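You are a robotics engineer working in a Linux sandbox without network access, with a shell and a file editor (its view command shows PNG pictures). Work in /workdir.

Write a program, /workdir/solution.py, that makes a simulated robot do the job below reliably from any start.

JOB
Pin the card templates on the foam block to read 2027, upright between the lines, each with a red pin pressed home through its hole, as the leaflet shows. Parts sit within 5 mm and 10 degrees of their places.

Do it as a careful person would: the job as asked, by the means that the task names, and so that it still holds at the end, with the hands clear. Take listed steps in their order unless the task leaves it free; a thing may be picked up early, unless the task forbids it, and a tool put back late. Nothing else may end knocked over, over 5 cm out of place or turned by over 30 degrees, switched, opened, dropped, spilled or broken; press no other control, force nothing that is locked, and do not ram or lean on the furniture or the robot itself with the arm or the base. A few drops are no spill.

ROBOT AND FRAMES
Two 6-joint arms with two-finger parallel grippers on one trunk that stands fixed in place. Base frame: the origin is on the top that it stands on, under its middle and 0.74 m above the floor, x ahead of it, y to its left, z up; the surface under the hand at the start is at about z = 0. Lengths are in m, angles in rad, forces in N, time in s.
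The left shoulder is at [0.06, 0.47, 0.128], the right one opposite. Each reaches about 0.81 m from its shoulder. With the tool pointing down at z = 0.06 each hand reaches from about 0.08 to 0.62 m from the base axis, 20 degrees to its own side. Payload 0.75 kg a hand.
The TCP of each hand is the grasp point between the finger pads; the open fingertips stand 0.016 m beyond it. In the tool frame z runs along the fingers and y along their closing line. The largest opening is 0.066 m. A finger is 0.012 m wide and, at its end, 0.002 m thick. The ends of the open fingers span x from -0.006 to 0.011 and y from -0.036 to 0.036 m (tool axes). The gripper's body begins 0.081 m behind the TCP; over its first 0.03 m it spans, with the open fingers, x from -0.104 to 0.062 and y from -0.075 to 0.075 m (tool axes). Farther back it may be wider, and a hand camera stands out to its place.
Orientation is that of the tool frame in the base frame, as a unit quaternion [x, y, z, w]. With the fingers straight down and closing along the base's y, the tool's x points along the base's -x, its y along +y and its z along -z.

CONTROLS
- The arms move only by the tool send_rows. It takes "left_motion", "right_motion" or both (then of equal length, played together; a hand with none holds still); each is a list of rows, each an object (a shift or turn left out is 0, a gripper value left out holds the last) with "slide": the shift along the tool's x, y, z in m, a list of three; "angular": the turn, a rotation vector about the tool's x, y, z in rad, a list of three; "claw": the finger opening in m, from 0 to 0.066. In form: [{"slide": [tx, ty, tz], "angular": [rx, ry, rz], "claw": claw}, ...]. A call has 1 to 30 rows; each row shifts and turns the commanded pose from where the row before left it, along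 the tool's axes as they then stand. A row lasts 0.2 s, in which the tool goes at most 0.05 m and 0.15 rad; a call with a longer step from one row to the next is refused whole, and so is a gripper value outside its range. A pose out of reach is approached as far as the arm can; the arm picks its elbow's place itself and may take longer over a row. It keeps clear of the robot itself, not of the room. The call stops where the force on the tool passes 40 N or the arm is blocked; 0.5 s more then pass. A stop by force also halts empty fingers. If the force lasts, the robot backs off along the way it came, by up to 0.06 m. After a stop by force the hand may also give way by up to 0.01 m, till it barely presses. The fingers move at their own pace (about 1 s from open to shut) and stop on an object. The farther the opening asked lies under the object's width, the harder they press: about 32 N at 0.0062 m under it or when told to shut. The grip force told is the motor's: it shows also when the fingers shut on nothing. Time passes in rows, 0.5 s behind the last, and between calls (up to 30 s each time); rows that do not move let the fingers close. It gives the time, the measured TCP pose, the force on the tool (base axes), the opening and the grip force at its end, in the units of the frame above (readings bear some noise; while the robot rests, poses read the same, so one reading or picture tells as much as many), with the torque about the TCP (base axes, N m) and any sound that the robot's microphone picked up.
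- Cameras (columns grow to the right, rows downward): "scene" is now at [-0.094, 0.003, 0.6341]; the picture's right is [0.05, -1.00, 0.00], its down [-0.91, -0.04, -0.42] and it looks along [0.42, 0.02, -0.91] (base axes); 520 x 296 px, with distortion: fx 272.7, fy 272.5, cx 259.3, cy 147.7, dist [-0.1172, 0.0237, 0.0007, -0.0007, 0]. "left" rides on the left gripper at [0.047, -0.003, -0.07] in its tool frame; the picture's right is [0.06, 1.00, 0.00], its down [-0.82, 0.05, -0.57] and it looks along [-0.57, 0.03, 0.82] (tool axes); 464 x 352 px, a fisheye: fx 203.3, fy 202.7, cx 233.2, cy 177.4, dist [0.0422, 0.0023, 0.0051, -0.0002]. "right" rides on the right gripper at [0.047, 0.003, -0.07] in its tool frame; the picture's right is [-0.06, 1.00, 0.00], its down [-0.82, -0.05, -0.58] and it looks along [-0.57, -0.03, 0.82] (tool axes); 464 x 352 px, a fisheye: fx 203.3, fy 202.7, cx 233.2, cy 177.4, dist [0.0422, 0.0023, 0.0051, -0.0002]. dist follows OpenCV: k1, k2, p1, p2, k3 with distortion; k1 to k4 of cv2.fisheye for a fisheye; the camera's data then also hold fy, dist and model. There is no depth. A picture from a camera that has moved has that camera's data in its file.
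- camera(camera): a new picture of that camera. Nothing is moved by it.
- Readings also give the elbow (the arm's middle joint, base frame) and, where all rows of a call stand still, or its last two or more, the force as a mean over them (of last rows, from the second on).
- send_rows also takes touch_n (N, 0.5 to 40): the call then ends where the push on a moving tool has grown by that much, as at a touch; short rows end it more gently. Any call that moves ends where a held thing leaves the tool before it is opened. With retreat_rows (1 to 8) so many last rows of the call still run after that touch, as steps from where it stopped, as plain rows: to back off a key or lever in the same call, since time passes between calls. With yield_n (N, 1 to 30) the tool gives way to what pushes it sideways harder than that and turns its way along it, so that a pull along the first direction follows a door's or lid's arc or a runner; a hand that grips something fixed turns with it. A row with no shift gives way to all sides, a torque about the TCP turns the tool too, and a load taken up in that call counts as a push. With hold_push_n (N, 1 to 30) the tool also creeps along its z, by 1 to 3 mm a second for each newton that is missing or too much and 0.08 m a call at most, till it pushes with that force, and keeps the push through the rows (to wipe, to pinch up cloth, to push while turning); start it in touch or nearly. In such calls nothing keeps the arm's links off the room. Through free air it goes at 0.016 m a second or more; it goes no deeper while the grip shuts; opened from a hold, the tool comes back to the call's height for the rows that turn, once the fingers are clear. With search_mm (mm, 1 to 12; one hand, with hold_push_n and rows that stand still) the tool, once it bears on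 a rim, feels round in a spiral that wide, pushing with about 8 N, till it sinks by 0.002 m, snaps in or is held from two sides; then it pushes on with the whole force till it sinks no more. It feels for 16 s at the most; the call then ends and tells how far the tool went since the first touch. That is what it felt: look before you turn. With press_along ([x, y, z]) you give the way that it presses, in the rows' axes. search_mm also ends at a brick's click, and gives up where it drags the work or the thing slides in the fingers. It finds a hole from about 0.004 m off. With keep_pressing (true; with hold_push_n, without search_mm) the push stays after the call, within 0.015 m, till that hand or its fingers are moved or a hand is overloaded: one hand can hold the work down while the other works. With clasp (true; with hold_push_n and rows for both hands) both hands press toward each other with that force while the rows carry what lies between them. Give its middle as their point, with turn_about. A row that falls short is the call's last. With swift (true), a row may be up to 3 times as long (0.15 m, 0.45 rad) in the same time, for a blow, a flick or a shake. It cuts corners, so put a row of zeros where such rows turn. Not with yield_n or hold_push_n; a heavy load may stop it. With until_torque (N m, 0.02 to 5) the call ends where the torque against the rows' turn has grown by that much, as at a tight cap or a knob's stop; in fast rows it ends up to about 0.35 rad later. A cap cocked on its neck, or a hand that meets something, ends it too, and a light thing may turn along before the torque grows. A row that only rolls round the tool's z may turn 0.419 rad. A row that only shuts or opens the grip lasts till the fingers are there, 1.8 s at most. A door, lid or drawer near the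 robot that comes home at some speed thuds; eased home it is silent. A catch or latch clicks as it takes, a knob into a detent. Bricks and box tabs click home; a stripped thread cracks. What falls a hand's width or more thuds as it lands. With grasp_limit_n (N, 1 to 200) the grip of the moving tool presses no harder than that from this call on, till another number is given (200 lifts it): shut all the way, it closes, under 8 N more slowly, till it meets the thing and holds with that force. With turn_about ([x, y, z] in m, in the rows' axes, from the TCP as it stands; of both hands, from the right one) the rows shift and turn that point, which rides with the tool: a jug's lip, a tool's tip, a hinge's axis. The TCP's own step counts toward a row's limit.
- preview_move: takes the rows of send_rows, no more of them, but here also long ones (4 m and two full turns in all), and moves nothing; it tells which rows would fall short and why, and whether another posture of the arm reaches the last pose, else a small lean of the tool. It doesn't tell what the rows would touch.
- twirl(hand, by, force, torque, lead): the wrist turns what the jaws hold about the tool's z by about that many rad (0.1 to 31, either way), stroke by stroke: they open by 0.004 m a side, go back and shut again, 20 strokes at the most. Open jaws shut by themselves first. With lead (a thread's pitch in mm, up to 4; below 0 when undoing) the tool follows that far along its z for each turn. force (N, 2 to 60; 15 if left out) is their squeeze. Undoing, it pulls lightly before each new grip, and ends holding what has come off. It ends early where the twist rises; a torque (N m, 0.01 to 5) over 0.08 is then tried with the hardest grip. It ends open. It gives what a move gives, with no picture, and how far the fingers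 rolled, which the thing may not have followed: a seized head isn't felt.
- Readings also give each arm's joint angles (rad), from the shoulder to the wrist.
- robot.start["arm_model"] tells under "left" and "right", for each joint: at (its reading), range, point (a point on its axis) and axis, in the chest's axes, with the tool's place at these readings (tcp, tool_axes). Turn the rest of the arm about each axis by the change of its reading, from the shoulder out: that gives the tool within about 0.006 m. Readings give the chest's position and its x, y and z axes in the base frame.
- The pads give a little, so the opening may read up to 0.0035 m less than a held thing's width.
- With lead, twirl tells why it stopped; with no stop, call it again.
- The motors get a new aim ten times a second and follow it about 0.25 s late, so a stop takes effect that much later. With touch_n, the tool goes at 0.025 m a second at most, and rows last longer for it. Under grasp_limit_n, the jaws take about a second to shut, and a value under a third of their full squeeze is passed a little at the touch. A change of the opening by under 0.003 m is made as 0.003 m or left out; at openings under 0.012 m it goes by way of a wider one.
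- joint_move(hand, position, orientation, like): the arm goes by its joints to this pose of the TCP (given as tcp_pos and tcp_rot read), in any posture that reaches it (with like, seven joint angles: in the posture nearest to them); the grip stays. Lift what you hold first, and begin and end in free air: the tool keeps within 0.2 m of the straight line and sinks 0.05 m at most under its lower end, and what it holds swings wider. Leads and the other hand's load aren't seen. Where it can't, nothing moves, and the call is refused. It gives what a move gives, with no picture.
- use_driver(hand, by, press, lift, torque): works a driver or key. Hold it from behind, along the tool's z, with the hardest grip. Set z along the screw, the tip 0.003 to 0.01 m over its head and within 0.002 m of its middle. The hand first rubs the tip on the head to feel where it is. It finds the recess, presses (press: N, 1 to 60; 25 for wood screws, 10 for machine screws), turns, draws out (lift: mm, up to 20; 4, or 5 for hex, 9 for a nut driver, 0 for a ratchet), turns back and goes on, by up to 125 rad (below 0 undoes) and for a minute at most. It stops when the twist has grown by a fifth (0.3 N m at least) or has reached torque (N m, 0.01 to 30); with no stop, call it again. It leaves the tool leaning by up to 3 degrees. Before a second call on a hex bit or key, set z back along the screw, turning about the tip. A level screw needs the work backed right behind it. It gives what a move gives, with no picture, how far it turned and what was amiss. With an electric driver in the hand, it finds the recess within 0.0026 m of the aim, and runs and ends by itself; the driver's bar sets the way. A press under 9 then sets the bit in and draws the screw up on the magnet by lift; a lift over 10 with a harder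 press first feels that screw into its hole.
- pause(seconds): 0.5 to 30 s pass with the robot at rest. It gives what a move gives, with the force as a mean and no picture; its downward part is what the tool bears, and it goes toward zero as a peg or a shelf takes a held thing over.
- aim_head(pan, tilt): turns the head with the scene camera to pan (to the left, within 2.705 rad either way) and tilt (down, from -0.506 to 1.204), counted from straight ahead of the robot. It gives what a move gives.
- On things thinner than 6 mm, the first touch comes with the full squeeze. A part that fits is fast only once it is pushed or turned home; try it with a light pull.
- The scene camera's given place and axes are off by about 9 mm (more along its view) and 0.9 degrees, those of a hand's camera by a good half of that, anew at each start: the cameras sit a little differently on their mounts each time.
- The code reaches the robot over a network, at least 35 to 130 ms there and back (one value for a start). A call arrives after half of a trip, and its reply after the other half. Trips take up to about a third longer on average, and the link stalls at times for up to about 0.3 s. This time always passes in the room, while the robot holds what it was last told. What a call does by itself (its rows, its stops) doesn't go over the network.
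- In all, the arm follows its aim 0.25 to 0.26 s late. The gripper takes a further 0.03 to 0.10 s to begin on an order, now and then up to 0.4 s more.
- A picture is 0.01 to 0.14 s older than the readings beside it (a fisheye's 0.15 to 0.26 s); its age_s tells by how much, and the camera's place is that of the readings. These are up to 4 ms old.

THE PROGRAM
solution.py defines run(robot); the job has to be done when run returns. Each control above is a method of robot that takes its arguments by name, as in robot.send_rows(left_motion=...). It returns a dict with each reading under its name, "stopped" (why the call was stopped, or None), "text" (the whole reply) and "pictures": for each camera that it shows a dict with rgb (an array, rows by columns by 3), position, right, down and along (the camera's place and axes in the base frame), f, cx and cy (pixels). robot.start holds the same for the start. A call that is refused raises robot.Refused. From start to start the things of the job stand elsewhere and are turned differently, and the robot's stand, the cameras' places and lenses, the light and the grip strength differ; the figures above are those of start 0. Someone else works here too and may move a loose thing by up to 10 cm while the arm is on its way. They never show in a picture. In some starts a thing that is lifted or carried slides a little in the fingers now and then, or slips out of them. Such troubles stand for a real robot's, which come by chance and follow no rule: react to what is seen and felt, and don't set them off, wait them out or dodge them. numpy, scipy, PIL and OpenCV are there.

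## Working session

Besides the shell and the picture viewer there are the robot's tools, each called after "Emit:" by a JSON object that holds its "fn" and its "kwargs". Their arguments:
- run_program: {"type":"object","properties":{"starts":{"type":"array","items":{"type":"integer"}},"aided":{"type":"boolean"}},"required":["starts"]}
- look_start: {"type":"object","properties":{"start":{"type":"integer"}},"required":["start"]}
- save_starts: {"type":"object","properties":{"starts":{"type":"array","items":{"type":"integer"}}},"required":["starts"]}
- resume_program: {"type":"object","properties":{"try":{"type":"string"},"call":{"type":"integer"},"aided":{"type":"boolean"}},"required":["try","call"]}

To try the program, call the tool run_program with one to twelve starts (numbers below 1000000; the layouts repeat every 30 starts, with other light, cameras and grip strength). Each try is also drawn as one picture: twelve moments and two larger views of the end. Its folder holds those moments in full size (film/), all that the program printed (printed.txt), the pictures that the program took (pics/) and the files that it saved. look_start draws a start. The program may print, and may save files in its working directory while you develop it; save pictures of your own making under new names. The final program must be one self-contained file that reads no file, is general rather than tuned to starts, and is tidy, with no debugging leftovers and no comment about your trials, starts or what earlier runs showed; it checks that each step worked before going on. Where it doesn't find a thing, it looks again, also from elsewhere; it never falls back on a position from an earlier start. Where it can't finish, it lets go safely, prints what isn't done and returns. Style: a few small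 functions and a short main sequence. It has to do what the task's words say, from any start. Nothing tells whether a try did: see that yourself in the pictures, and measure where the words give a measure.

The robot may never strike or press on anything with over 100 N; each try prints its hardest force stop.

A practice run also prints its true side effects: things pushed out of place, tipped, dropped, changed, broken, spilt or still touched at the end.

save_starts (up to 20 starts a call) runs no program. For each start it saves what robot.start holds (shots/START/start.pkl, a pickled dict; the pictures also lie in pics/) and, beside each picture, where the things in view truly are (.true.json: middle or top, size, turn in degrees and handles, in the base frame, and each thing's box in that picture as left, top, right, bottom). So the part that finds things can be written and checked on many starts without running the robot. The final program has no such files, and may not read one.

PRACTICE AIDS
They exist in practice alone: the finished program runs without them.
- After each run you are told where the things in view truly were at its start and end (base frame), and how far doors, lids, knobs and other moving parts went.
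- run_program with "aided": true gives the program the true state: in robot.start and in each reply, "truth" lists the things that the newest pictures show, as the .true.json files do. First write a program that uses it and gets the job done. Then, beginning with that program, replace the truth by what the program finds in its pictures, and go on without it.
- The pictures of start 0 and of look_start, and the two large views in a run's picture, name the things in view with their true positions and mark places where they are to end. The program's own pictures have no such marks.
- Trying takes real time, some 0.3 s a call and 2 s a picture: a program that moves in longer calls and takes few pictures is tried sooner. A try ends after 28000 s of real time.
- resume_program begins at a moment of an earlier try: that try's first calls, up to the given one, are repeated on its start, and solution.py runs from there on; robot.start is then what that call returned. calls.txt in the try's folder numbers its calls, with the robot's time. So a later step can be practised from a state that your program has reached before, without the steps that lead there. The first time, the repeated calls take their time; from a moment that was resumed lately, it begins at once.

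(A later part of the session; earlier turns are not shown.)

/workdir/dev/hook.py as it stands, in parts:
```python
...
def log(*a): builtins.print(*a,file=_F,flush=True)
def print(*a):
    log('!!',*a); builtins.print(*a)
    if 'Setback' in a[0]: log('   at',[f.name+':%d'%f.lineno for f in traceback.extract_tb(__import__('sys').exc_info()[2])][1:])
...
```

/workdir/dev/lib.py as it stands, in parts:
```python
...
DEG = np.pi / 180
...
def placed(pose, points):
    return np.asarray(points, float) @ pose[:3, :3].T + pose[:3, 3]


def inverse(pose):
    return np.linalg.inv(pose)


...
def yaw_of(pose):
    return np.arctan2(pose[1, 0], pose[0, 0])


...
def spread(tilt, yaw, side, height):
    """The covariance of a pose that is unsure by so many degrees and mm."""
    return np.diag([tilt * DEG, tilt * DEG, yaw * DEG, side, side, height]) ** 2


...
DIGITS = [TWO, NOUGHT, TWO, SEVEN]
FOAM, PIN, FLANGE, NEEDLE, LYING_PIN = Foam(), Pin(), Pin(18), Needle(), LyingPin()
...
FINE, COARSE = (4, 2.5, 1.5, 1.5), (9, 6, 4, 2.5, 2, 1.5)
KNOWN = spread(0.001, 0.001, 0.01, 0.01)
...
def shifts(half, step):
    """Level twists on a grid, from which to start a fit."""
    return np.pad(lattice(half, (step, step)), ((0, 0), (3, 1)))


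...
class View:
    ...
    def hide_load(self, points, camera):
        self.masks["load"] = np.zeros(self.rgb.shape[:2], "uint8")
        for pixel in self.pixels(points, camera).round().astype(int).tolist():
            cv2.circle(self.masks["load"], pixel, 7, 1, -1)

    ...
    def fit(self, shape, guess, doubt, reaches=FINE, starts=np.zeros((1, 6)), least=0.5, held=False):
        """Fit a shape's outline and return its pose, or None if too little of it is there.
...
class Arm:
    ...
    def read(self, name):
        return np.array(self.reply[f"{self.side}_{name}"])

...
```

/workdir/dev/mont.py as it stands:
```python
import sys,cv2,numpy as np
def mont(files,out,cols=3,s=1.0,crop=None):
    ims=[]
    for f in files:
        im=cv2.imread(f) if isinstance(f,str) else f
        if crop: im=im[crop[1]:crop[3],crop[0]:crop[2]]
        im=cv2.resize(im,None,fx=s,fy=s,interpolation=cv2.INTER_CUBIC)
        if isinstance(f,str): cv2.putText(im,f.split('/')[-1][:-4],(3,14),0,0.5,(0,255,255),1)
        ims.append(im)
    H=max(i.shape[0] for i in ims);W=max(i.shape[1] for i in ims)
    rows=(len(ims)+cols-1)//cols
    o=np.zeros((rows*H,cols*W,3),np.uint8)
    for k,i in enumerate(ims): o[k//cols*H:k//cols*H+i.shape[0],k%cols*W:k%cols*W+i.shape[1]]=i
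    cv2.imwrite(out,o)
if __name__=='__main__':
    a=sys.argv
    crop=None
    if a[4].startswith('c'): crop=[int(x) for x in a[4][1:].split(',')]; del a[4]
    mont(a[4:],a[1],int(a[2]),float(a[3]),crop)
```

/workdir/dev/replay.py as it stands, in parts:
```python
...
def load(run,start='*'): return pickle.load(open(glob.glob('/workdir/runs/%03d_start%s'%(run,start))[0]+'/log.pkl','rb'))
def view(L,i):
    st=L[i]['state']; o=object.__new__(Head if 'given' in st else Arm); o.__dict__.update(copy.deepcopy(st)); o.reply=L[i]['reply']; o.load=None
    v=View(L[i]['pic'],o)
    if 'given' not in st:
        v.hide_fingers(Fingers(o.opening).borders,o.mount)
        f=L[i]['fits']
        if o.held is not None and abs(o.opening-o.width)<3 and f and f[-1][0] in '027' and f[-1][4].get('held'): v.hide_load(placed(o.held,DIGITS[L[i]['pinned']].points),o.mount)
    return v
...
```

View /workdir/v/m.png

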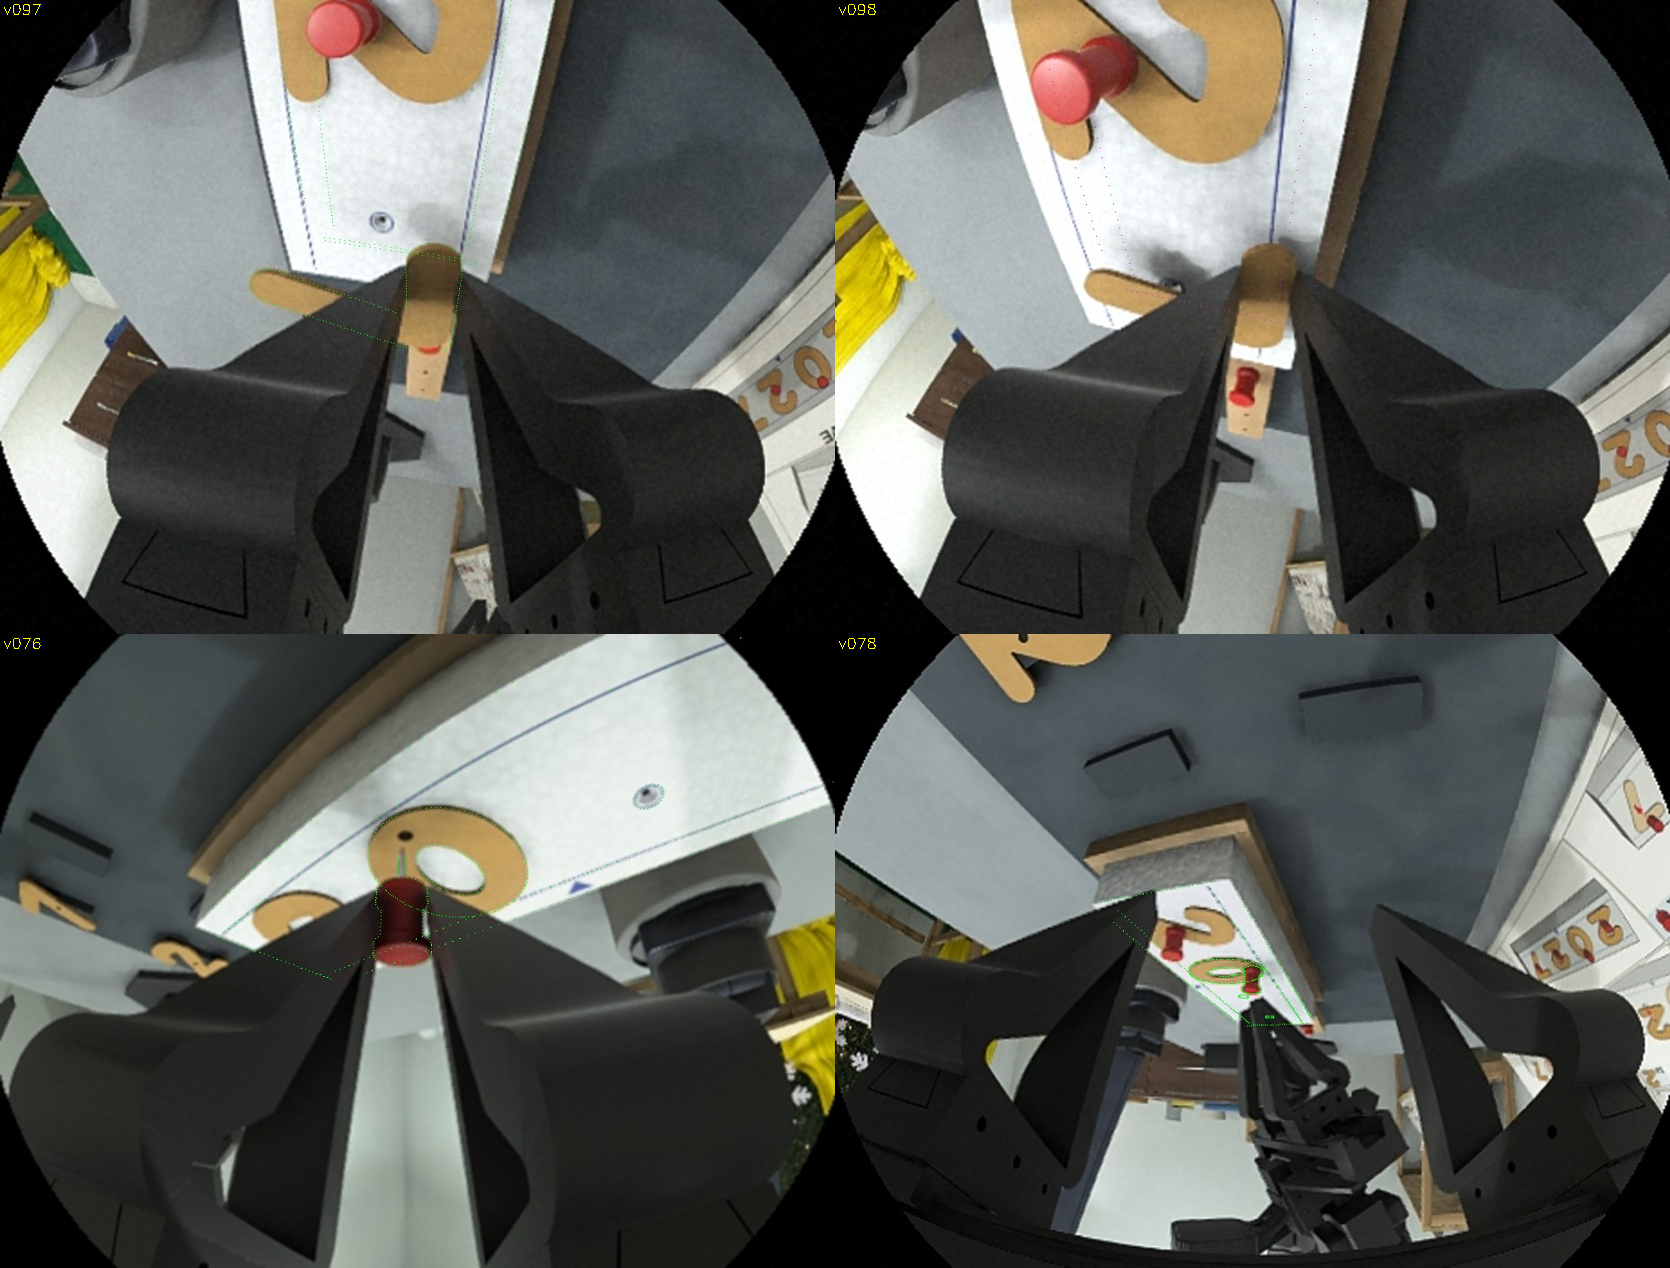

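```bash
cd /workdir/dev; cat > c10.py <<'E'
from replay import *
import re
for d in sorted(glob.glob('/workdir/runs/02[78]_start*')):
    L=pickle.load(open(d+'/log.pkl','rb')); out=[]
    txt=open(d+'/log.txt').read()
    pushes=re.findall(r'push (.*) True\n(?:    v.*\n)* RESULT pin (\d)',txt)
    for p in range(4):
        idx=[i for i,l in enumerate(L) if l['pinned']==p and l['state'].get('side')=='left' and l['fits'] and l['fits'][-1][0] in('Pin','Needle') and l['fits'][0][0]=='Foam']
        if len(idx)<2: continue
        ys=[]
        for i in idx[-2:]:
            v=view(L,i); foam=L[i]['foam']; laid=[f for f in L[i]['fits'] if f[0] in '027'][0][1]
            v.fit(FOAM,foam,KNOWN,COARSE[:4],shifts((10,10),10))
            v.owner.cov[6:8,6:8]+=4*np.eye(2)
            q=v.fit(DIGITS[p],laid,spread(0.01,8,3,0.01),COARSE[1:],shifts((6,6),6))
            ys.append(np.nan if q is None else yaw_of(inverse(foam)@q)/DEG)
        out.append('%5.1f>%5.1f'%tuple(ys))
    print(d[-12:],' | '.join(out),' ',[x[0].split('*')[-1] for x in pushes if x[1]=='1'])
E
python3 c10.py
```

```text
/027_start15   0.5> -0.5 |   3.9>  4.5 |   0.4> -0.3 |   0.4>  2.2   [' 10:-19.8/10 0:[  0.1  -0.2 -19.7]5']
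/027_start24   0.0>  0.4 |   2.6>  2.1 |  -0.0>  0.3 |   1.9>  2.4   [' 0:[  0.1  -0.4 -15.4]5']
/027_start29   0.9>  1.2 |   3.5>  2.3 |   0.1>  0.1 |   0.3>  1.0   [' 10:-19.9/6 0:[ -0.3  -1.7 -18.2]1']
/027_start31  -0.3> -0.2 |   4.5>  4.0 |   0.2>  0.0 |   0.2>  0.4   [' 10:-18.8/7 0:[  0.4  -0.8 -17. ]6']
/027_start32  -0.6> -0.2 |  -0.0>  0.4 |   0.1>  0.1 |   3.9>  4.1   [' 11:-19.2/7 0:[  0.1   0.1 -18.3]9']
/027_start33   0.4>  0.2 |   6.3>  5.0 |  -0.1> -0.0 |  -0.3> -0.5   [' 10:-19.0/8 0:[ -0.   -0.2 -17.2]5']
/027_start34  -0.6>  0.1 |   1.8>  3.3 |  -1.1> -0.6 |   0.8>  0.8   [' 0:[  0.4  -0.4 -15.6]1']
/027_start35   0.7>  0.6 |   3.4>  4.1 |   0.1> -0.5 |   3.4>  3.8   [' 10:-19.4/8 0:[  1.5   0.5 -18.8]7']
/027_start36   0.3>  0.4 |   3.0>  3.4 |   0.7>  0.3 |   0.1>  0.4   [' 0:[  0.8  -0.9 -16. ]7']
/027_start37  -0.1>  0.1 |   3.5>  3.9 |   1.6>  2.5 |   2.4>  2.5   [' 0:[  0.8  -0.5 -15.3]8']
/027_start38  -0.3> -0.5 |   2.7>  3.6 |   0.1>  0.6 |   0.1>  0.6   [' 11:-19.6/8 0:[  0.5  -0.7 -19.1]8']
/027_start39   0.2>  0.8 |   2.8>  2.2 |   0.1>  0.1 |   1.3>  1.5   [' 10:-20.5/8 0:[  0.7  -0.5 -19.6]3']
028_start100   1.1>  0.6 |   1.1>  1.9 |  -0.4>  0.2 |   1.1>  2.0   [' 10:-17.7/8 0:[ -0.4  -0.9 -17.1]10']
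028_start101   0.1>  0.5 |   3.2>  2.6 |  -1.0> -0.1 |   0.2> -0.1   [' 0:[  1.1  -0.9 -16.1]8']
028_start102   0.1> -0.8 |   2.3>  2.5 |  -0.2>  0.0 |  -0.6>  0.0   [' 11:-18.4/8 0:[  1.2  -0.5 -17.2]4']
028_start103  -0.2>  0.5 |   4.4>  3.1 |   0.5>  1.0 |  -0.7> -1.6   [' 0:[  0.   -1.2 -13.8]-1']
028_start104   0.7>  0.1 |   5.8>  4.0 |   0.5>  0.2 |  -0.1> -0.4   [' 0:[  0.7  -0.2 -15.4]6']
028_start105   0.1>  0.1 |   5.5>  5.2 |  -0.2>  0.0 |   0.6>  1.0   [' 0:[ -1.4  -0.3 -17.4]5']
028_start106   0.2>  0.4 |   2.9>  2.0 |   0.1>  0.1 |  -0.4> -0.2   [' 10:-20.3/9 0:[  1.4  -0.4 -19.8]11']
028_start107   0.4>  0.4 |   5.6>  6.3 |   0.3> -0.1 |   2.2>  2.2   [' 10:-17.6/7 0:[  0.9  -0.1 -16.1]8']
028_start108   0.7> -1.9 |   3.7>  8.5 |  -0.2>  0.4 |   1.0>  1.7   [' 0:[  0.3  -0.8 -14. ]-1']
028_start109   0.7>  0.3 |   4.4>  4.9 |   0.4>  0.7   [' 10:-18.2/7 0:[  0.7  -0.7 -17.5]9']
028_start110  -0.3> -0.3 |  -1.2>  0.6 |  -0.2>  0.1 |   1.5>  0.9   [' 0:[  1.6   0.6 -15.7]5']
028_start120   0.2>  0.9 |   2.6>  5.5 |   0.2>  0.7 |  -0.8> -0.8   [' 0:[ -0.4  -0.1 -15.2]4']
```

```bash
cd /workdir; for f in runs/028*/log.txt; do echo $f $(grep "RESULT card 1" $f | tail -1) $(awk '/SLOT 1/{p=1} /SLOT 2/{p=0} p' $f | grep " r 0 m=" | tail -1 | cut -d'|' -f2 | cut -d')' -f1) "foam" $(grep -m1 "h Foam" $f | cut -d'|' -f2| cut -d')' -f1); done; grep push runs/028_start108/log.txt runs/028_start120/log.txt | cut -c1-220; python3 - <<'E'
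import pickle,numpy as np
from scipy.spatial.transform import Rotation as R
np.set_printoptions(precision=1,suppress=True,linewidth=200)
S=pickle.load(open('runs/028_start108/sends.pkl','rb'))
for s in S:
    if 212<=s['n']<=227:
        p=s['pose']; tip=p[:3,:3]@[8.8,0,16.5]+p[:3,3]
        print(s['n'],s['side'],tip,R.from_matrix(p[:3,:3]).as_euler('xyz',degrees=True),s['F'],'%.1f'%s['opening'],np.degrees(s['joints']),np.degrees(s['aim']-s['joints']))
S=pickle.load(open('runs/028_start101/sends.pkl','rb'))
for s in S:
    if 203<=s['n']<=221:
        p=s['pose']; tip=p[:3,:3]@[8.8,0,16.5]+p[:3,3]
        print(s['n'],s['side'],tip,R.from_matrix(p[:3,:3]).as_euler('xyz',degrees=True),s['F'],'%.1f'%s['opening'],np.degrees(s['joints']),np.degrees(s['aim']-s['joints']))
E
```

```text
runs/028_start100/log.txt RESULT card 1 [0.3 0.1] yaw 0.9 True -0.0 0.0 -2.0 foam 0.0 -0.0 -0.5
runs/028_start101/log.txt RESULT card 1 [-0.2 0.8] yaw 1.0 True -0.0 -0.0 -0.8 foam -0.0 0.0 0.2
runs/028_start102/log.txt RESULT card 1 [-0.4 0.1] yaw 1.2 True -0.0 -0.0 0.6 foam 0.0 0.0 0.1
runs/028_start103/log.txt RESULT card 1 [0.2 0.9] yaw 2.1 True -0.0 -0.0 2.0 foam 0.0 -0.0 1.1
runs/028_start104/log.txt RESULT card 1 [-0.3 -0. ] yaw 2.4 True -0.0 -0.0 1.0 foam 0.0 0.0 -0.4
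runs/028_start105/log.txt RESULT card 1 [-0.4 1.3] yaw 3.2 True -0.0 -0.0 3.0 foam -0.0 0.0 0.2
runs/028_start106/log.txt RESULT card 1 [0.2 0.2] yaw 2.0 True -0.0 -0.0 0.4 foam 0.0 0.0 -0.7
runs/028_start107/log.txt RESULT card 1 [ 0.8 -0.7] yaw 2.5 True -0.0 -0.0 0.7 foam 0.0 -0.0 -0.9
runs/028_start108/log.txt RESULT card 1 [-0.3 0. ] yaw 1.2 True -0.0 -0.0 -0.1 foam -0.0 -0.0 -0.2
runs/028_start109/log.txt RESULT card 1 [0.9 0.7] yaw 2.1 True -0.0 -0.0 1.2 foam -0.0 0.0 0.2
runs/028_start110/log.txt RESULT card 1 [ 1. -0.9] yaw -1.4 True -0.0 -0.0 -2.8 foam 0.0 0.0 -0.5
runs/028_start120/log.txt RESULT card 1 [-0.4 0.6] yaw 2.3 True -0.0 -0.0 0.7 foam 0.0 0.0 -0.4
runs/028_start108/log.txt:  push h-34 l38 [1.  0.2 3.7] 3:[1.6 1.4 2.2]3 6:2.3/10 8:2.2/10 0:[1.6 1.3 2.2]5 False
runs/028_start108/log.txt:  push h-35 l38 [1.  0.9 3.2] 3:[1.7 2.4 2.6]5 6:2.6/7 8:2.6/8 10:2.6/12 0:[1.8 2.3 2.6]2 False
runs/028_start108/log.txt:  push h-35 l38 [ 0.6 -0.9 -0.4] 3:[ 0.3 -2.2  0.2]-0 6:-0.8/0 8:-1.0/2 10:-1.4/4 11:-1.5/6 12:-5.0/4 13:-6.4/6 14:-8.9/7 15:-13.4/7* 16:-16.8/11 0:[  1.4  -0.9 -14. ]-1 True
runs/028_start108/log.txt:  push h-35 l29 [-0.6 -0.3 -0.6] 3:[ 0.3 -1.1 -0.7]0 6:-0.9/3 8:-1.1/3 10:-2.0/4 11:-3.3/6 12:-6.8/5 13:-11.0/8 14:-14.6/6* 0:[  0.3  -0.8 -14. ]-1 True
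runs/028_start108/log.txt:  push h-34 l29 [ 1.1 -0.9 -0.1] 3:[ 1.2 -1.  -1.9]3 6:-6.7/5 8:-12.7/5* 10:-17.1/10 0:[  0.9  -0.7 -16.2]7 True
runs/028_start108/log.txt:  push h-35 l29 [ 0.3 -0.1 -1. ] 3:[ 0.2 -0.2 -3.1]5 6:-7.1/5 8:-13.0/5* 10:-16.9/10 0:[  0.7  -0.5 -16.6]9 True
runs/028_start120/log.txt:  push h-35 l29 [ 1.2 -0.5 -1.4] 3:[ 1.  -0.8 -2. ]4 6:-5.8/4 8:-8.5/9 10:-12.9/8* 11:-16.6/10 0:[  0.6  -0.3 -15.6]3 True
runs/028_start120/log.txt:  push h-35 l29 [-0.3 -0.2 -0.9] 3:[-0.6 -0.4 -1.9]3 6:-6.0/5 8:-8.5/9 10:-14.5/6* 0:[ -0.4  -0.1 -15.2]4 True
runs/028_start120/log.txt:  push h-35 l29 [ 0.9 -0.1 -0.5] 3:[ 0.6 -0.4 -2.6]4 6:-6.3/5 8:-11.1/6 10:-16.2/8* 0:[  1.1  -0.9 -15.9]4 True
runs/028_start120/log.txt:  push h-35 l54 [ 1.4 -0.2 -0.6] 3:[ 1.1 -0.2 -1.7]2 6:-5.6/2 8:-8.3/8 10:-9.3/11 11:-13.1/7* 12:-16.5/11 0:[  0.6  -0.6 -15.9]4 True
212 right [143.8  74.5  74.3] [-179.8   29.5  -35. ] [1.7 7.3 0.8] 11.2 [ 70.8  37.3  64.6  29.5  71.2 -81.2] [-0.3 -1.   0.7  0.7 -0.3  0.1]
215 right [143.2  73.8  68.1] [-179.6   29.4  -34.9] [2.5 7.5 0.1] 11.2 [ 70.8  37.2  65.7  29.7  70.  -81.9] [-0.4 -1.   0.6  0.7 -0.1  0.1]
216 right [144.1  73.   68. ] [-179.7   29.4  -34.9] [-0.2 -2.   0. ] 11.2 [ 70.7  37.2  65.7  29.6  70.2 -82. ] [-0.3 -0.4  0.7  0.6 -0.1  0.2]
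217 right [144.3  73.   67.8] [-179.8   29.4  -35.1] [0.3 4.6 2.6] 11.2 [ 70.7  37.2  65.8  29.6  70.2 -81.9] [-0.3 -0.   0.9  0.4 -0.   0.1]
218 right [144.3  72.9  67.6] [-179.9   29.5  -35.1] [-1.4 -0.6  3.1] 11.2 [ 70.7  37.3  65.7  29.7  70.3 -81.9] [-0.2  0.2  1.2  0.2 -0.2  0.1]
219 right [144.2  72.9  66.7] [-180.    29.4  -35. ] [-2.2 -2.2  4. ] 11.2 [ 70.7  37.5  65.6  29.8  70.4 -82. ] [-0.2  0.3  1.5  0.1 -0.3  0.2]
220 right [144.2  72.9  65.4] [179.8  29.4 -35.3] [-1.1  0.4  5.6] 11.2 [ 70.7  37.6  65.6  29.7  70.3 -81.8] [-0.3  0.4  1.7  0.1 -0.3 -0. ]
221 right [144.3  73.2  61.9] [179.7  29.5 -35.4] [0.  4.9 4.8] 11.2 [ 70.6  38.   65.7  29.9  70.1 -82.1] [-0.2  0.2  1.9 -0.1 -0.3  0.1]
222 right [144.5  73.   57.7] [179.9  29.4 -35.6] [0.8 6.  7.5] 11.2 [ 70.7  38.   66.5  30.   69.1 -82.3] [-0.2  0.6  1.5 -0.2  0.3  0. ]
223 right [143.9  73.1  54.1] [179.6  29.5 -35.5] [-0.4  0.3  6.3] 11.2 [ 70.7  38.4  66.5  30.1  69.  -82.6] [-0.3  0.5  2.  -0.3 -0.2 -0. ]
224 right [144.3  73.4  54.7] [179.8  29.6 -35.2] [-0.5  1.2 -1.3] 11.2 [ 70.6  38.4  66.4  30.3  69.1 -82.9] [-0.2 -1.2  1.1  0.5 -0.9  0. ]
225 right [144.3  73.8  55.1] [179.9  29.6 -35.4] [-0.9 -2.5 -1.4] 22.0 [ 70.6  38.3  66.5  30.3  68.9 -82.8] [-0.2 -1.1  1.   0.5 -0.7 -0.1]
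226 right [145.1  73.8  78.8] [179.6  29.3 -35.1] [-0.8 -1.5 -3.3] 22.0 [ 70.6  37.4  63.3  29.3  72.8 -80.8] [-0.2 -1.6  0.7  0.8 -0.8  0.2]
204 left [154.4 198.9  76.5] [-179.9   27.8   89.5] [ 0.  -0.3 -2.4] 12.9 [ 59.4 -21.9 143.1  21.   38.  -49.3] [ 0.4 -0.1 -1.2 -0.9  1.   1.5]
205 left [156.6 196.4 101.7] [176.8  31.9  88.1] [-0.7 -0.4 -1.8] 12.9 [ 59.5 -27.1 143.1  20.5  38.1 -48.7] [ 0.4  0.2 -1.2 -0.4  0.9  1. ]
206 left [138.7 -96.2  91.8] [-166.    23.5  103.5] [-1.6  6.7 -1.3] 12.9 [ 76.5  28.6  75.1  14.5  55.  -12. ] [ 0.4  0.9 -1.7  0.4  0.8  0.4]
208 left [148.5 -96.4  73.5] [-164.9   25.   106.5] [ 1.9 -8.7 -0.9] 12.9 [ 76.4  28.5  79.5  15.   48.1 -12.3] [-0.2 -0.6 -0.5  0.6  0.7  0. ]
210 left [147.4 -92.6  64.9] [-165.1   25.   106.9] [ 1.4 -8.2 -1. ] 12.9 [ 76.4  28.2  81.8  15.3  46.  -12.6] [-0.2 -0.5 -0.8  0.7  0.9 -0.2]
211 left [147.1 -92.8  62.8] [-164.9   25.   107. ] [0.1 0.3 1.1] 12.9 [ 76.4  28.4  81.9  15.6  45.8 -12.9] [ 0.6  0.6 -0.4  0.5  0.4  0.1]
213 left [146.7 -92.9  62.6] [-165.    24.8  106.9] [-0.3 -0.2  1.9] 12.9 [ 76.4  28.4  81.9  15.5  45.9 -12.8] [ 0.7  0.7  0.5  0.7 -0.7 -0.1]
214 left [146.4 -92.6  62.2] [-165.    24.8  106.9] [ 0.  -0.5  1.5] 12.9 [ 76.5  28.4  82.   15.5  45.8 -12.8] [ 0.9  1.   1.3  0.9 -1.8 -0.3]
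215 left [146.3 -92.5  61.9] [-165.    24.8  106.9] [0.7 0.  1.1] 12.9 [ 76.5  28.4  82.1  15.6  45.8 -12.8] [ 1.1  1.3  2.1  1.1 -2.9 -0.5]
216 left [146.1 -92.5  61.7] [-165.    24.7  106.9] [-0.5  1.1  1.9] 12.9 [ 76.5  28.5  82.   15.6  45.9 -12.8] [ 1.3  1.5  2.9  1.2 -4.  -0.6]
217 left [146.  -92.5  61.5] [-165.    24.7  106.9] [0.5 0.3 1.4] 12.9 [ 76.5  28.5  82.   15.6  45.8 -12.8] [ 1.4  1.8  3.6  1.4 -5.  -0.8]
218 left [145.4 -92.4  61.1] [-165.    24.7  106.7] [-0.9  1.1  1.8] 21.8 [ 76.5  28.5  82.1  15.7  45.8 -13. ] [ 1.3  1.8  3.5  1.4 -4.9 -0.7]
219 left [144.7 -91.4  60.8] [-164.9   24.4  106.6] [0.2 2.4 0.8] 21.8 [ 76.5  28.5  82.1  15.8  46.2 -13.1] [ 1.4 -1.2  0.4  0.2 -1.   1. ]
220 left [143.9 -90.3  91.8] [-164.9   23.8  105.9] [ 0.6  0.3 -3.1] 21.8 [ 76.5  26.7  78.6  14.4  51.9 -11.3] [ 0.  -1.2 -0.8 -0.   0.4  0.4]
221 left [247.8 337.6 172.9] [178.4  -0.8   0.6] [ 2.1 -2.1  3. ] 66.0 [  34.3  -26.9  123.5   -3.7   81.4 -146.8] [-0.2  0.2 -0.7 -0.9  1.1 -0.1]
```

```bash
cd /workdir; for f in runs/02[5-8]*/log.txt; do grep -v "^    v" $f | awk -v f=$f '/^SLOT/{s=$2} /pick/{p=$2" "$3" w"$5} /place tilt/{t=$3; h=$4" "$5; w=1} /RESULT card|Setback/{if(w&&(t>0||p~/w14/))print substr(f,6,12),"slot",s,p,"tilt",t,h,substr($0,1,70); w=0}' ; done
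```

```text
025_start15/ slot 0 left 2 w14 tilt 0 h-46 l18  RESULT card 0 [-0.3  0.5] yaw -0.4 True
025_start15/ slot 0 left 2 w14 tilt 0 h-45 l18 !! Setback at digit 1: injected drop.
025_start16/ slot 0 left 2 w14 tilt 8 h90 l33  RESULT card 0 [-1.2 -0.2] yaw -0.8 True
025_start17/ slot 2 right 2 w14 tilt 0 h-45 l26  RESULT card 2 [-0.4 -0.1] yaw -0.7 True
025_start17/ slot 3 left 7 w14 tilt 12 h89 l27  RESULT card 3 [-0.9  0.4] yaw 1.3 True
025_start18/ slot 0 left 2 w14 tilt 0 h-45 l26  RESULT card 0 [-0.1 -0.3] yaw -0.4 True
025_start18/ slot 3 left 7 w14 tilt 12 h89 l16  RESULT card 3 [-1.   2.3] yaw -2.1 False
025_start18/ slot 3 right 7 w14 tilt 0 h-27 l19  RESULT card 3 [ 0.3 -1.2] yaw 0.1 True
025_start19/ slot 0 left 2 w14 tilt 0 h-44 l25 !! Setback at digit 1: injected drop.
025_start19/ slot 0 left 2 w14 tilt 0 h-46 l27  RESULT card 0 [-1.   0.6] yaw 2.5 True
025_start19/ slot 0 left 2 w14 tilt 0 h-44 l19  RESULT card 0 [-0.5  1.4] yaw -0.1 True
025_start19/ slot 1 left 0 w14 tilt 0 h-22 l17  RESULT card 1 [1.4 0.4] yaw 0.6 True
025_start19/ slot 1 left 0 w14 tilt 0 h-23 l18  RESULT card 1 [0.5 0.7] yaw 0.5 True
025_start19/ slot 3 left 7 w14 tilt 12 h90 l20  RESULT card 3 [-1.1  1.8] yaw 0.8 False
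025_start19/ slot 3 right 7 w14 tilt 0 h-26 l19  RESULT card 3 [-0.  -0.7] yaw 0.1 True
025_start20/ slot 3 left 7 w14 tilt 8 h88 l32  RESULT card 3 [-1.1  0.4] yaw -1.4 True
025_start21/ slot 0 left 2 w14 tilt 0 h-46 l19 !! Setback at digit 1: injected drop.
025_start21/ slot 0 left 2 w14 tilt 0 h-46 l19 !! Setback at digit 1: injected drop.
025_start21/ slot 0 left 2 w14 tilt 0 h-45 l19  RESULT card 0 [-0.2 -0.8] yaw 0.5 True
025_start21/ slot 3 left 7 w14 tilt 0 h89 l18  RESULT card 3 [-1.3  2.9] yaw 1.4 False
025_start21/ slot 3 right 7 w14 tilt 0 h90 l18  RESULT card 3 [0.2 1.2] yaw 2.6 True
025_start22/ slot 0 left 2 w14 tilt 0 h-45 l19 !! Setback at digit 1: injected drop.
025_start22/ slot 0 left 2 w14 tilt 0 h88 l26  RESULT card 0 [0.2 0.1] yaw -0.2 True
025_start22/ slot 3 left 7 w14 tilt 0 h90 l16  RESULT card 3 [0.4 3.9] yaw 1.0 False
025_start22/ slot 3 right 7 w14 tilt 0 h89 l17  RESULT card 3 [0.2 1.6] yaw -0.2 True
026_start15/ slot 1 left 0 w14 tilt 0 h23 l18  RESULT card 1 [-0.1  0.1] yaw 0.7 True
026_start15/ slot 3 left 7 w14 tilt 0 h90 l18  RESULT card 3 [-0.4 -1.4] yaw 1.5 True
026_start19/ slot 0 left 2 w14 tilt 12 h90 l29  RESULT card 0 [-1.1  1.1] yaw 0.2 True
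026_start19/ slot 1 left 0 w14 tilt 0 h-24 l18  RESULT card 1 [1.7 0.6] yaw -1.2 True
026_start19/ slot 3 left 7 w14 tilt 12 h90 l21 !! Setback at digit 4: injected drop.
026_start19/ slot 3 right 7 w14 tilt 0 h-25 l25  RESULT card 3 [0.4 0.3] yaw 0.6 True
026_start23/ slot 0 left 2 w14 tilt 0 h-45 l19  RESULT card 0 [-0.6  0.7] yaw -0.3 True
026_start24/ slot 2 left 2 w14 tilt 4 h89 l18  RESULT card 2 [-0.5  0.7] yaw -3.7 True
026_start27/ slot 0 left 2 w14 tilt 0 h-47 l25 !! Setback at digit 1: injected drop.
026_start27/ slot 1 left 0 w14 tilt 0 h-22 l18  RESULT card 1 [-0.8  1. ] yaw -0.5 True
026_start28/ slot 0 left 2 w14 tilt 0 h-44 l19  RESULT card 0 [ 0.5 -0.2] yaw -0.1 True
027_start15/ slot 3 left 7 w14 tilt 0 h89 l18  RESULT card 3 [ 0.1 -1.2] yaw 0.8 True
027_start29/ slot 2 left 2 w14 tilt 0 h-46 l19  RESULT card 2 [-0.1  0.7] yaw -0.1 True
027_start29/ slot 3 left 7 w14 tilt 0 h88 l18  RESULT card 3 [0.4 1.5] yaw 0.5 True
027_start31/ slot 1 left 0 w14 tilt 0 h-23 l18  RESULT card 1 [0.  0.6] yaw 1.6 True
027_start31/ slot 3 right 7 w14 tilt 0 h-26 l19 !! Setback at digit 4: stopped in row 3 (right hand): the held thing l
027_start31/ slot 3 right 7 w14 tilt 0 h-26 l19  RESULT card 3 [ 0.9 -0.4] yaw 0.4 True
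027_start32/ slot 3 left 7 w14 tilt 4 h88 l35  RESULT card 3 [-0.4 -0.2] yaw 3.1 True
027_start33/ slot 3 left 7 w14 tilt 12 h89 l20  RESULT card 3 [-0.2  2.1] yaw 2.0 False
027_start33/ slot 3 right 7 w14 tilt 0 h-26 l18  RESULT card 3 [0.6 0.5] yaw -0.6 True
027_start34/ slot 3 left 7 w14 tilt 8 h90 l33  RESULT card 3 [-1.   0.4] yaw 1.2 True
027_start35/ slot 3 left 7 w14 tilt 12 h89 l21  RESULT card 3 [-1.3  0.3] yaw 3.9 True
027_start36/ slot 3 left 7 w14 tilt 0 h89 l18  RESULT card 3 [-0.5  0.2] yaw 0.5 True
027_start37/ slot 3 left 7 w14 tilt 12 h88 l27  RESULT card 3 [-0.7  0.9] yaw 2.8 True
027_start38/ slot 2 left 2 w14 tilt 12 h86 l23  RESULT card 2 [0.6 1.6] yaw 0.7 True
027_start38/ slot 3 right 7 w14 tilt 0 h90 l8  RESULT card 3 [0.5 0.8] yaw 0.5 True
028_start100 slot 3 left 7 w14 tilt 4 h89 l32  RESULT card 3 [-0.1  1.8] yaw 1.2 True
028_start101 slot 2 left 2 w14 tilt 12 h97 l28 !! Setback at digit 3: the left hand fell short of its aim.
028_start101 slot 3 right 7 w14 tilt 0 h90 l1  RESULT card 3 [0.3 1. ] yaw -0.3 True
028_start102 slot 3 right 7 w14 tilt 0 h-27 l19  RESULT card 3 [ 0.1 -0.9] yaw -0.5 True
028_start103 slot 3 right 7 w14 tilt 0 h-26 l19  RESULT card 3 [ 0.6 -0.6] yaw -0.4 True
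028_start104 slot 3 left 7 w14 tilt 12 h89 l27  RESULT card 3 [-0.6 -0.1] yaw 0.2 True
028_start105 slot 3 left 7 w14 tilt 0 h90 l18  RESULT card 3 [0.  1.2] yaw 1.0 True
028_start106 slot 3 left 7 w14 tilt 8 h88 l19  RESULT card 3 [-0.1  2.2] yaw -1.3 False
028_start106 slot 3 right 7 w14 tilt 0 h-27 l18  RESULT card 3 [ 0.7 -0.9] yaw -0.3 True
028_start107 slot 3 left 7 w14 tilt 12 h88 l27  RESULT card 3 [-0.6  0.4] yaw 2.8 True
028_start109 slot 3 left 7 w14 tilt 12 h89 l20 !! Setback at digit 4: the block is not seen where it should be.
028_start110 slot 1 left 0 w14 tilt 0 h-22 l17  RESULT card 1 [ 1.  -0.9] yaw -1.4 True
028_start110 slot 3 left 7 w14 tilt 8 h89 l26  RESULT card 3 [-0.1  0.3] yaw 2.0 True
028_start120 slot 3 right 7 w14 tilt 0 h-26 l19  RESULT card 3 [ 0.4 -0.1] yaw -0.7 True
```

```bash
cd /workdir/dev; cat q7.py; cat > c11.py <<'E'
from replay import *
import time
ms=[]
for d in sorted(glob.glob('/workdir/runs/02[78]_start*')):
    L=pickle.load(open(d+'/log.pkl','rb'))
    for i,l in enumerate(L):
        f=l['fits']
        if f and f[0][0]=='Foam' and 'side' in l['state'] and len(f[0][3][0])==4:
            ms.append(f[0][6])
            if f[0][6]<0.8:
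                v=view(L,i); c0=v.camera
                if v.owner.held is not None and v.owner.width>12 and abs(v.owner.opening-v.owner.width)<3: v.hide_load(placed(v.owner.held,DIGITS[l['pinned']].points),v.owner.mount)
                w=copy.deepcopy(v); v.fit(FOAM,l['foam'],KNOWN,COARSE[:4],shifts((10,10),10),least=0)
                t=time.time(); w.fit(FOAM,l['foam'],KNOWN,COARSE[:4],shifts((30,30),10),least=0)
                print(d[-12:],i,l['pinned'],l['state']['side'],'%.2f %.2f > %.2f'%(f[0][6],v.match,w.match),(v.camera-c0)[:3,3],(w.camera-c0)[:3,3],'%.1fs'%(time.time()-t))
print(len(ms),np.histogram(ms,np.arange(0.4,1.01,0.05))[0])
E
python3 c11.py
```

```text
from replay import *
import lib,time
L=load(23,11)
class Stop(Exception): pass
def fake(bench,arm,shape,pose,grip,width): raise Stop(arm,grip,width)
def txt(t): return 'h%d l%d'%(np.arctan2(t[0,1],-t[1,1])/DEG,np.arccos(-t[2,2])/DEG)
def mk(foam,k):
    b=bench_of(L,0); b.misses=0; b.foam=foam; b.pinned=k
    b.arms=b.left,b.right=[view(L,[i for i,l in enumerate(L) if l['state'].get('side')==s][0]).owner for s in ('left','right')]
    return b
def plan(b,shape,pose,goals):
    ch=b.choose; rec=[]
    def c(ways,p): rec.append(ch(ways,p)); return rec[-1]
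    b.choose=c; lib.pick=fake
    try: lift(b,shape,pose,goals)
    except Stop: pass
    finally: del b.choose
    arm,(t,),_,grip,w,goal=rec[-1]
    return goal,'%s w%d %s>%s t%d r%d'%(arm.side[0],w,txt(pose@grip),txt(t),tilt_of(goal)/DEG,min(arm.room(t),arm.room(raised(t,40)),arm.room(pose@grip),99))
if __name__=='__main__':
  for c in [(131,0),(131,50),(131,-50),(181,0),(181,50),(231,-100),(231,50),(231,100)]:
    foam=frame((*c,53)); t0=time.time(); out=[]
    for k,r in enumerate([(114,182),(10,182),(10,258),(114,258)]):
        b=mk(foam,k); pose=foam@frame((*r,-35))
        goals=[raised(b.slot,abs(t)/2)@frame(turn=(0,t*DEG,0)) for t in (0,4,-4,8,-8,12,-12)]+b.spare_places
        g,s=plan(b,b.card,pose,goals)
        if g[2,3]<28: s+=' RELAY%s '%(inverse(foam)@g)[:2,3].astype(int)+plan(b,b.card,g,goals)[1]
        w=b.choose(pin_ways(b,[yawed(placed(foam,(22,-270+28*k,-39.5)),h*DEG) for h in (-25,-50,0,-75)],STANDING_GRIPS),'')
        l=next(b.suited(pin_ways(b,[p@LYING_PIN.AXIS for p in b.spare_places],LYING_GRIPS)),None)
        out.append(s+' | pin '+txt(w[1][0])+'>'+txt(w[1][1])+' | lying '+('-' if l is None else txt(l[1][0])+'>'+txt(l[1][1])))
    print(c,'%.0fs'%(time.time()-t0)); print('   '+'\n   '.join(out),flush=True)
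/027_start15 30 0 left 0.78 0.78 > 0.78 [ 0.03  0.61 -0.84] [ 0.03  0.61 -0.84] 0.7s
/027_start15 32 0 left 0.76 0.76 > 0.76 [-0.28  0.37 -0.33] [-0.28  0.37 -0.33] 0.6s
/027_start15 34 0 left 0.73 0.73 > 0.73 [-0.3   0.36 -0.32] [-0.3   0.36 -0.32] 0.6s
/027_start15 35 0 left 0.79 0.79 > 0.79 [ 0.02  0.89 -0.77] [ 0.02  0.89 -0.77] 0.6s
/027_start15 62 1 left 0.80 0.80 > 0.80 [ 0.02 -0.33  0.2 ] [ 0.02 -0.33  0.2 ] 0.6s
/027_start15 98 3 left 0.78 0.78 > 0.79 [ 0.3   1.7  -0.27] [ 0.3   1.72 -0.27] 0.6s
/027_start24 71 2 left 0.77 0.77 > 0.77 [ 0.27  0.04 -0.09] [ 0.27  0.04 -0.09] 0.6s
/027_start24 72 2 left 0.79 0.79 > 0.80 [ 0.12 -0.32 -0.01] [ 0.12 -0.32 -0.01] 0.6s
/027_start29 108 3 left 0.78 0.78 > 0.78 [ 0.14 -0.05 -0.14] [ 0.1  -0.05 -0.14] 0.6s
/027_start31 30 0 left 0.77 0.77 > 0.77 [-0.19  0.49 -0.65] [-0.19  0.49 -0.65] 0.6s
/027_start31 32 0 left 0.77 0.77 > 0.77 [-0.12  0.18 -0.34] [-0.12  0.18 -0.34] 0.6s
/027_start31 34 0 left 0.78 0.78 > 0.78 [-0.28  0.4  -0.31] [-0.28  0.4  -0.31] 0.9s
/027_start31 35 0 left 0.78 0.78 > 0.78 [-0.73  0.25 -0.45] [-0.73  0.25 -0.45] 0.6s
/027_start31 71 2 left 0.79 0.79 > 0.79 [-0.12 -0.21 -0.05] [-0.12 -0.21 -0.05] 0.6s
/027_start32 17 0 left 0.79 0.79 > 0.79 [-0.27 -0.3   0.17] [-0.27 -0.3   0.17] 0.6s
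/027_start32 18 0 left 0.78 0.78 > 0.78 [-0.32  0.08 -0.81] [-0.32  0.08 -0.81] 0.8s
/027_start32 28 0 right 0.80 0.80 > 0.80 [ 0.1  -0.58 -0.55] [ 0.1  -0.58 -0.55] 0.6s
/027_start32 29 0 right 0.78 0.78 > 0.78 [-0.05 -0.04  0.15] [-0.05 -0.04  0.15] 0.6s
/027_start32 31 0 right 0.77 0.77 > 0.77 [0.   0.3  0.04] [-0.    0.3   0.04] 0.6s
/027_start32 70 2 left 0.71 0.71 > 0.70 [0.75 0.26 0.46] [0.71 0.23 0.45] 0.6s
/027_start32 98 3 left 0.67 0.67 > 0.67 [-0.66 -0.35  0.23] [-0.66 -0.35  0.24] 0.6s
/027_start32 99 3 left 0.72 0.72 > 0.72 [-0.04  0.4   0.12] [-0.04  0.39  0.11] 0.6s
/027_start33 30 0 left 0.79 0.79 > 0.79 [-0.37  0.36 -0.54] [-0.37  0.36 -0.54] 0.6s
/027_start33 32 0 left 0.77 0.77 > 0.77 [-0.2   0.3  -0.25] [-0.2   0.3  -0.25] 0.6s
/027_start33 34 0 left 0.76 0.76 > 0.76 [-0.22  0.3  -0.22] [-0.22  0.3  -0.22] 0.6s
/027_start33 72 2 left 0.78 0.78 > 0.78 [ 0.07 -0.23  0.31] [ 0.07 -0.23  0.31] 0.6s
/027_start34 30 0 left 0.79 0.79 > 0.79 [-0.41  0.41 -0.54] [-0.41  0.41 -0.54] 0.6s
/027_start34 32 0 left 0.77 0.77 > 0.77 [-0.11  0.11 -0.19] [-0.11  0.11 -0.19] 0.6s
/027_start34 34 0 left 0.76 0.76 > 0.76 [-0.29  0.22 -0.29] [-0.29  0.22 -0.29] 0.6s
/027_start34 99 3 left 0.73 0.73 > 0.73 [-0.22 -0.07  0.18] [-0.22 -0.08  0.18] 0.6s
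/027_start35 34 0 left 0.78 0.78 > 0.78 [-0.39  0.07 -0.18] [-0.39  0.07 -0.18] 0.6s
/027_start36 28 0 right 0.80 0.80 > 0.80 [-0.03  0.08  0.67] [-0.03  0.09  0.72] 0.6s
/027_start36 29 0 right 0.78 0.78 > 0.78 [-0.34 -0.26 -0.09] [-0.32 -0.25 -0.06] 0.6s
/027_start36 31 0 right 0.76 0.76 > 0.76 [-0.07 -0.01  0.03] [-0.07 -0.01  0.01] 0.6s
/027_start36 33 0 right 0.77 0.77 > 0.77 [-0.01  0.26  0.01] [0.01 0.26 0.02] 0.6s
/027_start36 98 3 left 0.72 0.72 > 0.72 [-0.83 -0.04 -0.  ] [-0.83 -0.04 -0.  ] 0.6s
/027_start36 99 3 left 0.77 0.77 > 0.77 [-0.31  1.57  0.03] [-0.31  1.57  0.03] 0.6s
/027_start37 71 2 left 0.78 0.78 > 0.78 [ 0.28 -0.26 -0.04] [ 0.28 -0.26 -0.04] 0.6s
/027_start37 99 3 left 0.78 0.78 > 0.78 [-0.34 -0.75  0.21] [-0.34 -0.76  0.21] 0.6s
/027_start38 30 0 left 0.74 0.74 > 0.74 [-0.3   0.39 -0.7 ] [-0.3   0.39 -0.7 ] 0.6s
/027_start38 32 0 left 0.78 0.78 > 0.78 [-0.2   0.37 -0.39] [-0.2   0.37 -0.39] 0.6s
/027_start38 34 0 left 0.76 0.76 > 0.76 [-0.15  0.18 -0.18] [-0.15  0.18 -0.18] 0.6s
028_start100 18 0 left 0.77 0.77 > 0.77 [-0.21 -0.19 -0.73] [-0.21 -0.19 -0.73] 0.7s
028_start100 30 0 left 0.79 0.79 > 0.79 [ 0.53 -0.05  0.58] [ 0.53 -0.05  0.58] 0.6s
028_start100 32 0 left 0.78 0.78 > 0.78 [-0.06  0.15 -0.  ] [-0.06  0.15 -0.  ] 0.8s
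028_start100 34 0 left 0.74 0.74 > 0.74 [-0.07  0.21  0.06] [-0.07  0.21  0.06] 1.1s
028_start100 98 3 left 0.65 0.65 > 0.65 [-0.14 -0.21 -0.26] [-0.15 -0.21 -0.25] 0.6s
028_start100 99 3 left 0.68 0.68 > 0.68 [ 0.24 -0.11 -0.02] [ 0.24 -0.11 -0.02] 0.7s
028_start101 30 0 left 0.73 0.73 > 0.73 [-0.53  0.47 -0.67] [-0.53  0.47 -0.67] 0.6s
028_start101 32 0 left 0.71 0.71 > 0.71 [-0.34  0.18 -0.24] [-0.34  0.18 -0.24] 0.7s
028_start101 34 0 left 0.74 0.74 > 0.74 [-0.24  0.2  -0.23] [-0.24  0.2  -0.23] 0.7s
028_start101 35 0 left 0.73 0.73 > 0.73 [-0.67  0.44 -0.75] [-0.67  0.44 -0.75] 0.6s
028_start101 71 2 left 0.77 0.77 > 0.77 [-0.32 -0.28  0.02] [-0.32 -0.28  0.02] 0.6s
028_start101 72 2 left 0.79 0.79 > 0.80 [-0.05 -0.16  0.3 ] [-0.06 -0.09  0.31] 0.6s
028_start102 26 0 left 0.78 0.78 > 0.78 [-2.53 -2.31  0.07] [-2.53 -2.31  0.07] 0.6s
028_start102 30 0 left 0.76 0.76 > 0.76 [-0.56  0.45 -0.64] [-0.56  0.45 -0.64] 0.6s
028_start102 32 0 left 0.75 0.75 > 0.75 [-0.17  0.18 -0.33] [-0.17  0.18 -0.33] 0.6s
028_start102 34 0 left 0.71 0.71 > 0.71 [-0.15  0.33 -0.34] [-0.15  0.33 -0.34] 0.6s
028_start102 35 0 left 0.73 0.73 > 0.73 [-0.2   0.43 -0.59] [-0.2   0.43 -0.59] 0.6s
028_start103 32 0 left 0.79 0.79 > 0.79 [-0.23  0.2  -0.34] [-0.23  0.2  -0.34] 0.6s
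028_start103 34 0 left 0.75 0.75 > 0.75 [-0.22  0.21 -0.24] [-0.22  0.21 -0.24] 0.6s
028_start103 61 1 left 0.79 0.79 > 0.79 [-0.22 -0.19 -0.31] [-0.22 -0.19 -0.31] 0.6s
028_start104 30 0 left 0.79 0.79 > 0.79 [-0.14 -0.02 -0.57] [-0.14 -0.02 -0.57] 0.6s
028_start105 32 0 left 0.78 0.78 > 0.78 [-0.29  0.28 -0.31] [-0.29  0.28 -0.31] 0.6s
028_start105 34 0 left 0.76 0.76 > 0.76 [-0.24  0.27 -0.28] [-0.24  0.27 -0.28] 0.6s
028_start105 35 0 left 0.80 0.80 > 0.80 [-0.53  0.7  -0.94] [-0.53  0.7  -0.94] 0.6s
028_start105 71 2 left 0.79 0.79 > 0.80 [ 0.45 -0.04 -0.11] [ 0.45 -0.04 -0.11] 0.6s
028_start105 72 2 left 0.79 0.79 > 0.79 [ 0.33 -0.18  0.22] [ 0.33 -0.18  0.22] 0.6s
028_start105 98 3 left 0.76 0.76 > 0.77 [ 0.12 -0.07  0.24] [ 0.11 -0.04  0.24] 0.6s
028_start105 99 3 left 0.79 0.79 > 0.79 [-0.12  0.05 -0.11] [-0.12  0.05 -0.11] 0.6s
028_start106 30 0 left 0.78 0.78 > 0.78 [-0.58  0.21 -0.81] [-0.58  0.21 -0.81] 0.6s
028_start106 32 0 left 0.80 0.80 > 0.80 [-0.29  0.2  -0.29] [-0.29  0.2  -0.29] 0.6s
028_start106 34 0 left 0.78 0.78 > 0.78 [-0.21  0.18 -0.24] [-0.21  0.18 -0.24] 0.6s
028_start106 35 0 left 0.79 0.79 > 0.79 [-0.53  0.41 -0.66] [-0.53  0.41 -0.66] 0.6s
028_start106 62 1 left 0.79 0.79 > 0.79 [-0.44 -0.12 -0.56] [-0.44 -0.12 -0.56] 0.6s
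028_start107 30 0 left 0.79 0.79 > 0.79 [-0.37  0.15 -0.68] [-0.37  0.15 -0.68] 0.7s
028_start107 32 0 left 0.75 0.75 > 0.75 [-0.23  0.1  -0.34] [-0.23  0.1  -0.34] 0.7s
028_start107 34 0 left 0.75 0.75 > 0.75 [-0.2   0.1  -0.23] [-0.2   0.1  -0.23] 0.7s
028_start107 62 1 left 0.78 0.78 > 0.78 [-0.41 -0.01 -0.79] [-0.41 -0.01 -0.79] 0.8s
028_start108 30 0 left 0.72 0.72 > 0.72 [-0.28  0.24 -0.23] [-0.28  0.24 -0.23] 0.8s
028_start108 32 0 left 0.72 0.72 > 0.72 [-0.28  0.16 -0.27] [-0.28  0.16 -0.27] 0.6s
028_start108 34 0 left 0.67 0.67 > 0.67 [-0.05  0.22 -0.19] [-0.05  0.22 -0.19] 0.6s
028_start108 38 0 left 0.74 0.74 > 0.74 [-0.38  0.44 -0.5 ] [-0.38  0.44 -0.5 ] 0.7s
028_start108 40 0 left 0.76 0.76 > 0.76 [-0.2   0.27 -0.22] [-0.2   0.27 -0.22] 0.7s
028_start108 42 0 left 0.72 0.72 > 0.72 [-0.14  0.29 -0.19] [-0.14  0.29 -0.19] 0.7s
028_start108 46 0 left 0.72 0.72 > 0.72 [-0.08  0.27 -0.15] [-0.08  0.27 -0.15] 0.7s
028_start108 48 0 left 0.75 0.75 > 0.75 [-0.12  0.32 -0.18] [-0.12  0.32 -0.18] 0.7s
028_start108 50 0 left 0.68 0.68 > 0.69 [-0.    0.32 -0.11] [-0.01  0.32 -0.12] 0.7s
028_start108 51 0 left 0.76 0.76 > 0.76 [-0.19  0.26 -0.2 ] [-0.19  0.26 -0.2 ] 0.6s
028_start109 62 1 left 0.78 0.78 > 0.78 [-0.31 -0.15 -0.63] [-0.31 -0.15 -0.63] 0.8s
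028_start109 97 3 left 0.59 0.59 > 0.59 [-0.72  0.86  8.43] [-0.72  0.86  8.43] 0.6s
028_start109 98 3 left 0.42 0.42 > 0.42 [ 1.55  0.54 -4.62] [ 1.53  0.7  -4.54] 0.6s
028_start110 30 0 left 0.76 0.76 > 0.76 [-0.28  0.21 -0.58] [-0.28  0.21 -0.58] 0.6s
028_start110 32 0 left 0.73 0.73 > 0.73 [-0.33  0.34 -0.4 ] [-0.33  0.34 -0.4 ] 0.6s
028_start110 34 0 left 0.71 0.71 > 0.71 [-0.08  0.14 -0.27] [-0.08  0.14 -0.27] 0.7s
028_start110 35 0 left 0.74 0.74 > 0.74 [-0.6   0.53 -0.9 ] [-0.6   0.53 -0.9 ] 0.7s
028_start120 34 0 left 0.79 0.79 > 0.79 [-0.24  0.17 -0.28] [-0.24  0.17 -0.28] 0.6s
028_start120 35 0 left 0.80 0.80 > 0.80 [-0.8   0.36 -0.79] [-0.8   0.36 -0.79] 0.6s
028_start120 123 3 right 0.79 0.79 > 0.79 [-0.96 -0.57 -0.17] [-0.96 -0.55 -0.19] 0.7s
028_start120 124 3 right 0.79 0.79 > 0.78 [-0.27  0.53  0.19] [-0.25  0.54  0.18] 0.6s
028_start120 126 3 right 0.77 0.77 > 0.77 [-0.02  0.    0.01] [-0.02 -0.    0.01] 0.7s
028_start120 128 3 right 0.76 0.76 > 0.76 [-0.35  0.06 -0.16] [-0.35  0.06 -0.16] 0.6s
1390 [  1   0   0   1   0   5  25  70 140 351 495 284]
```

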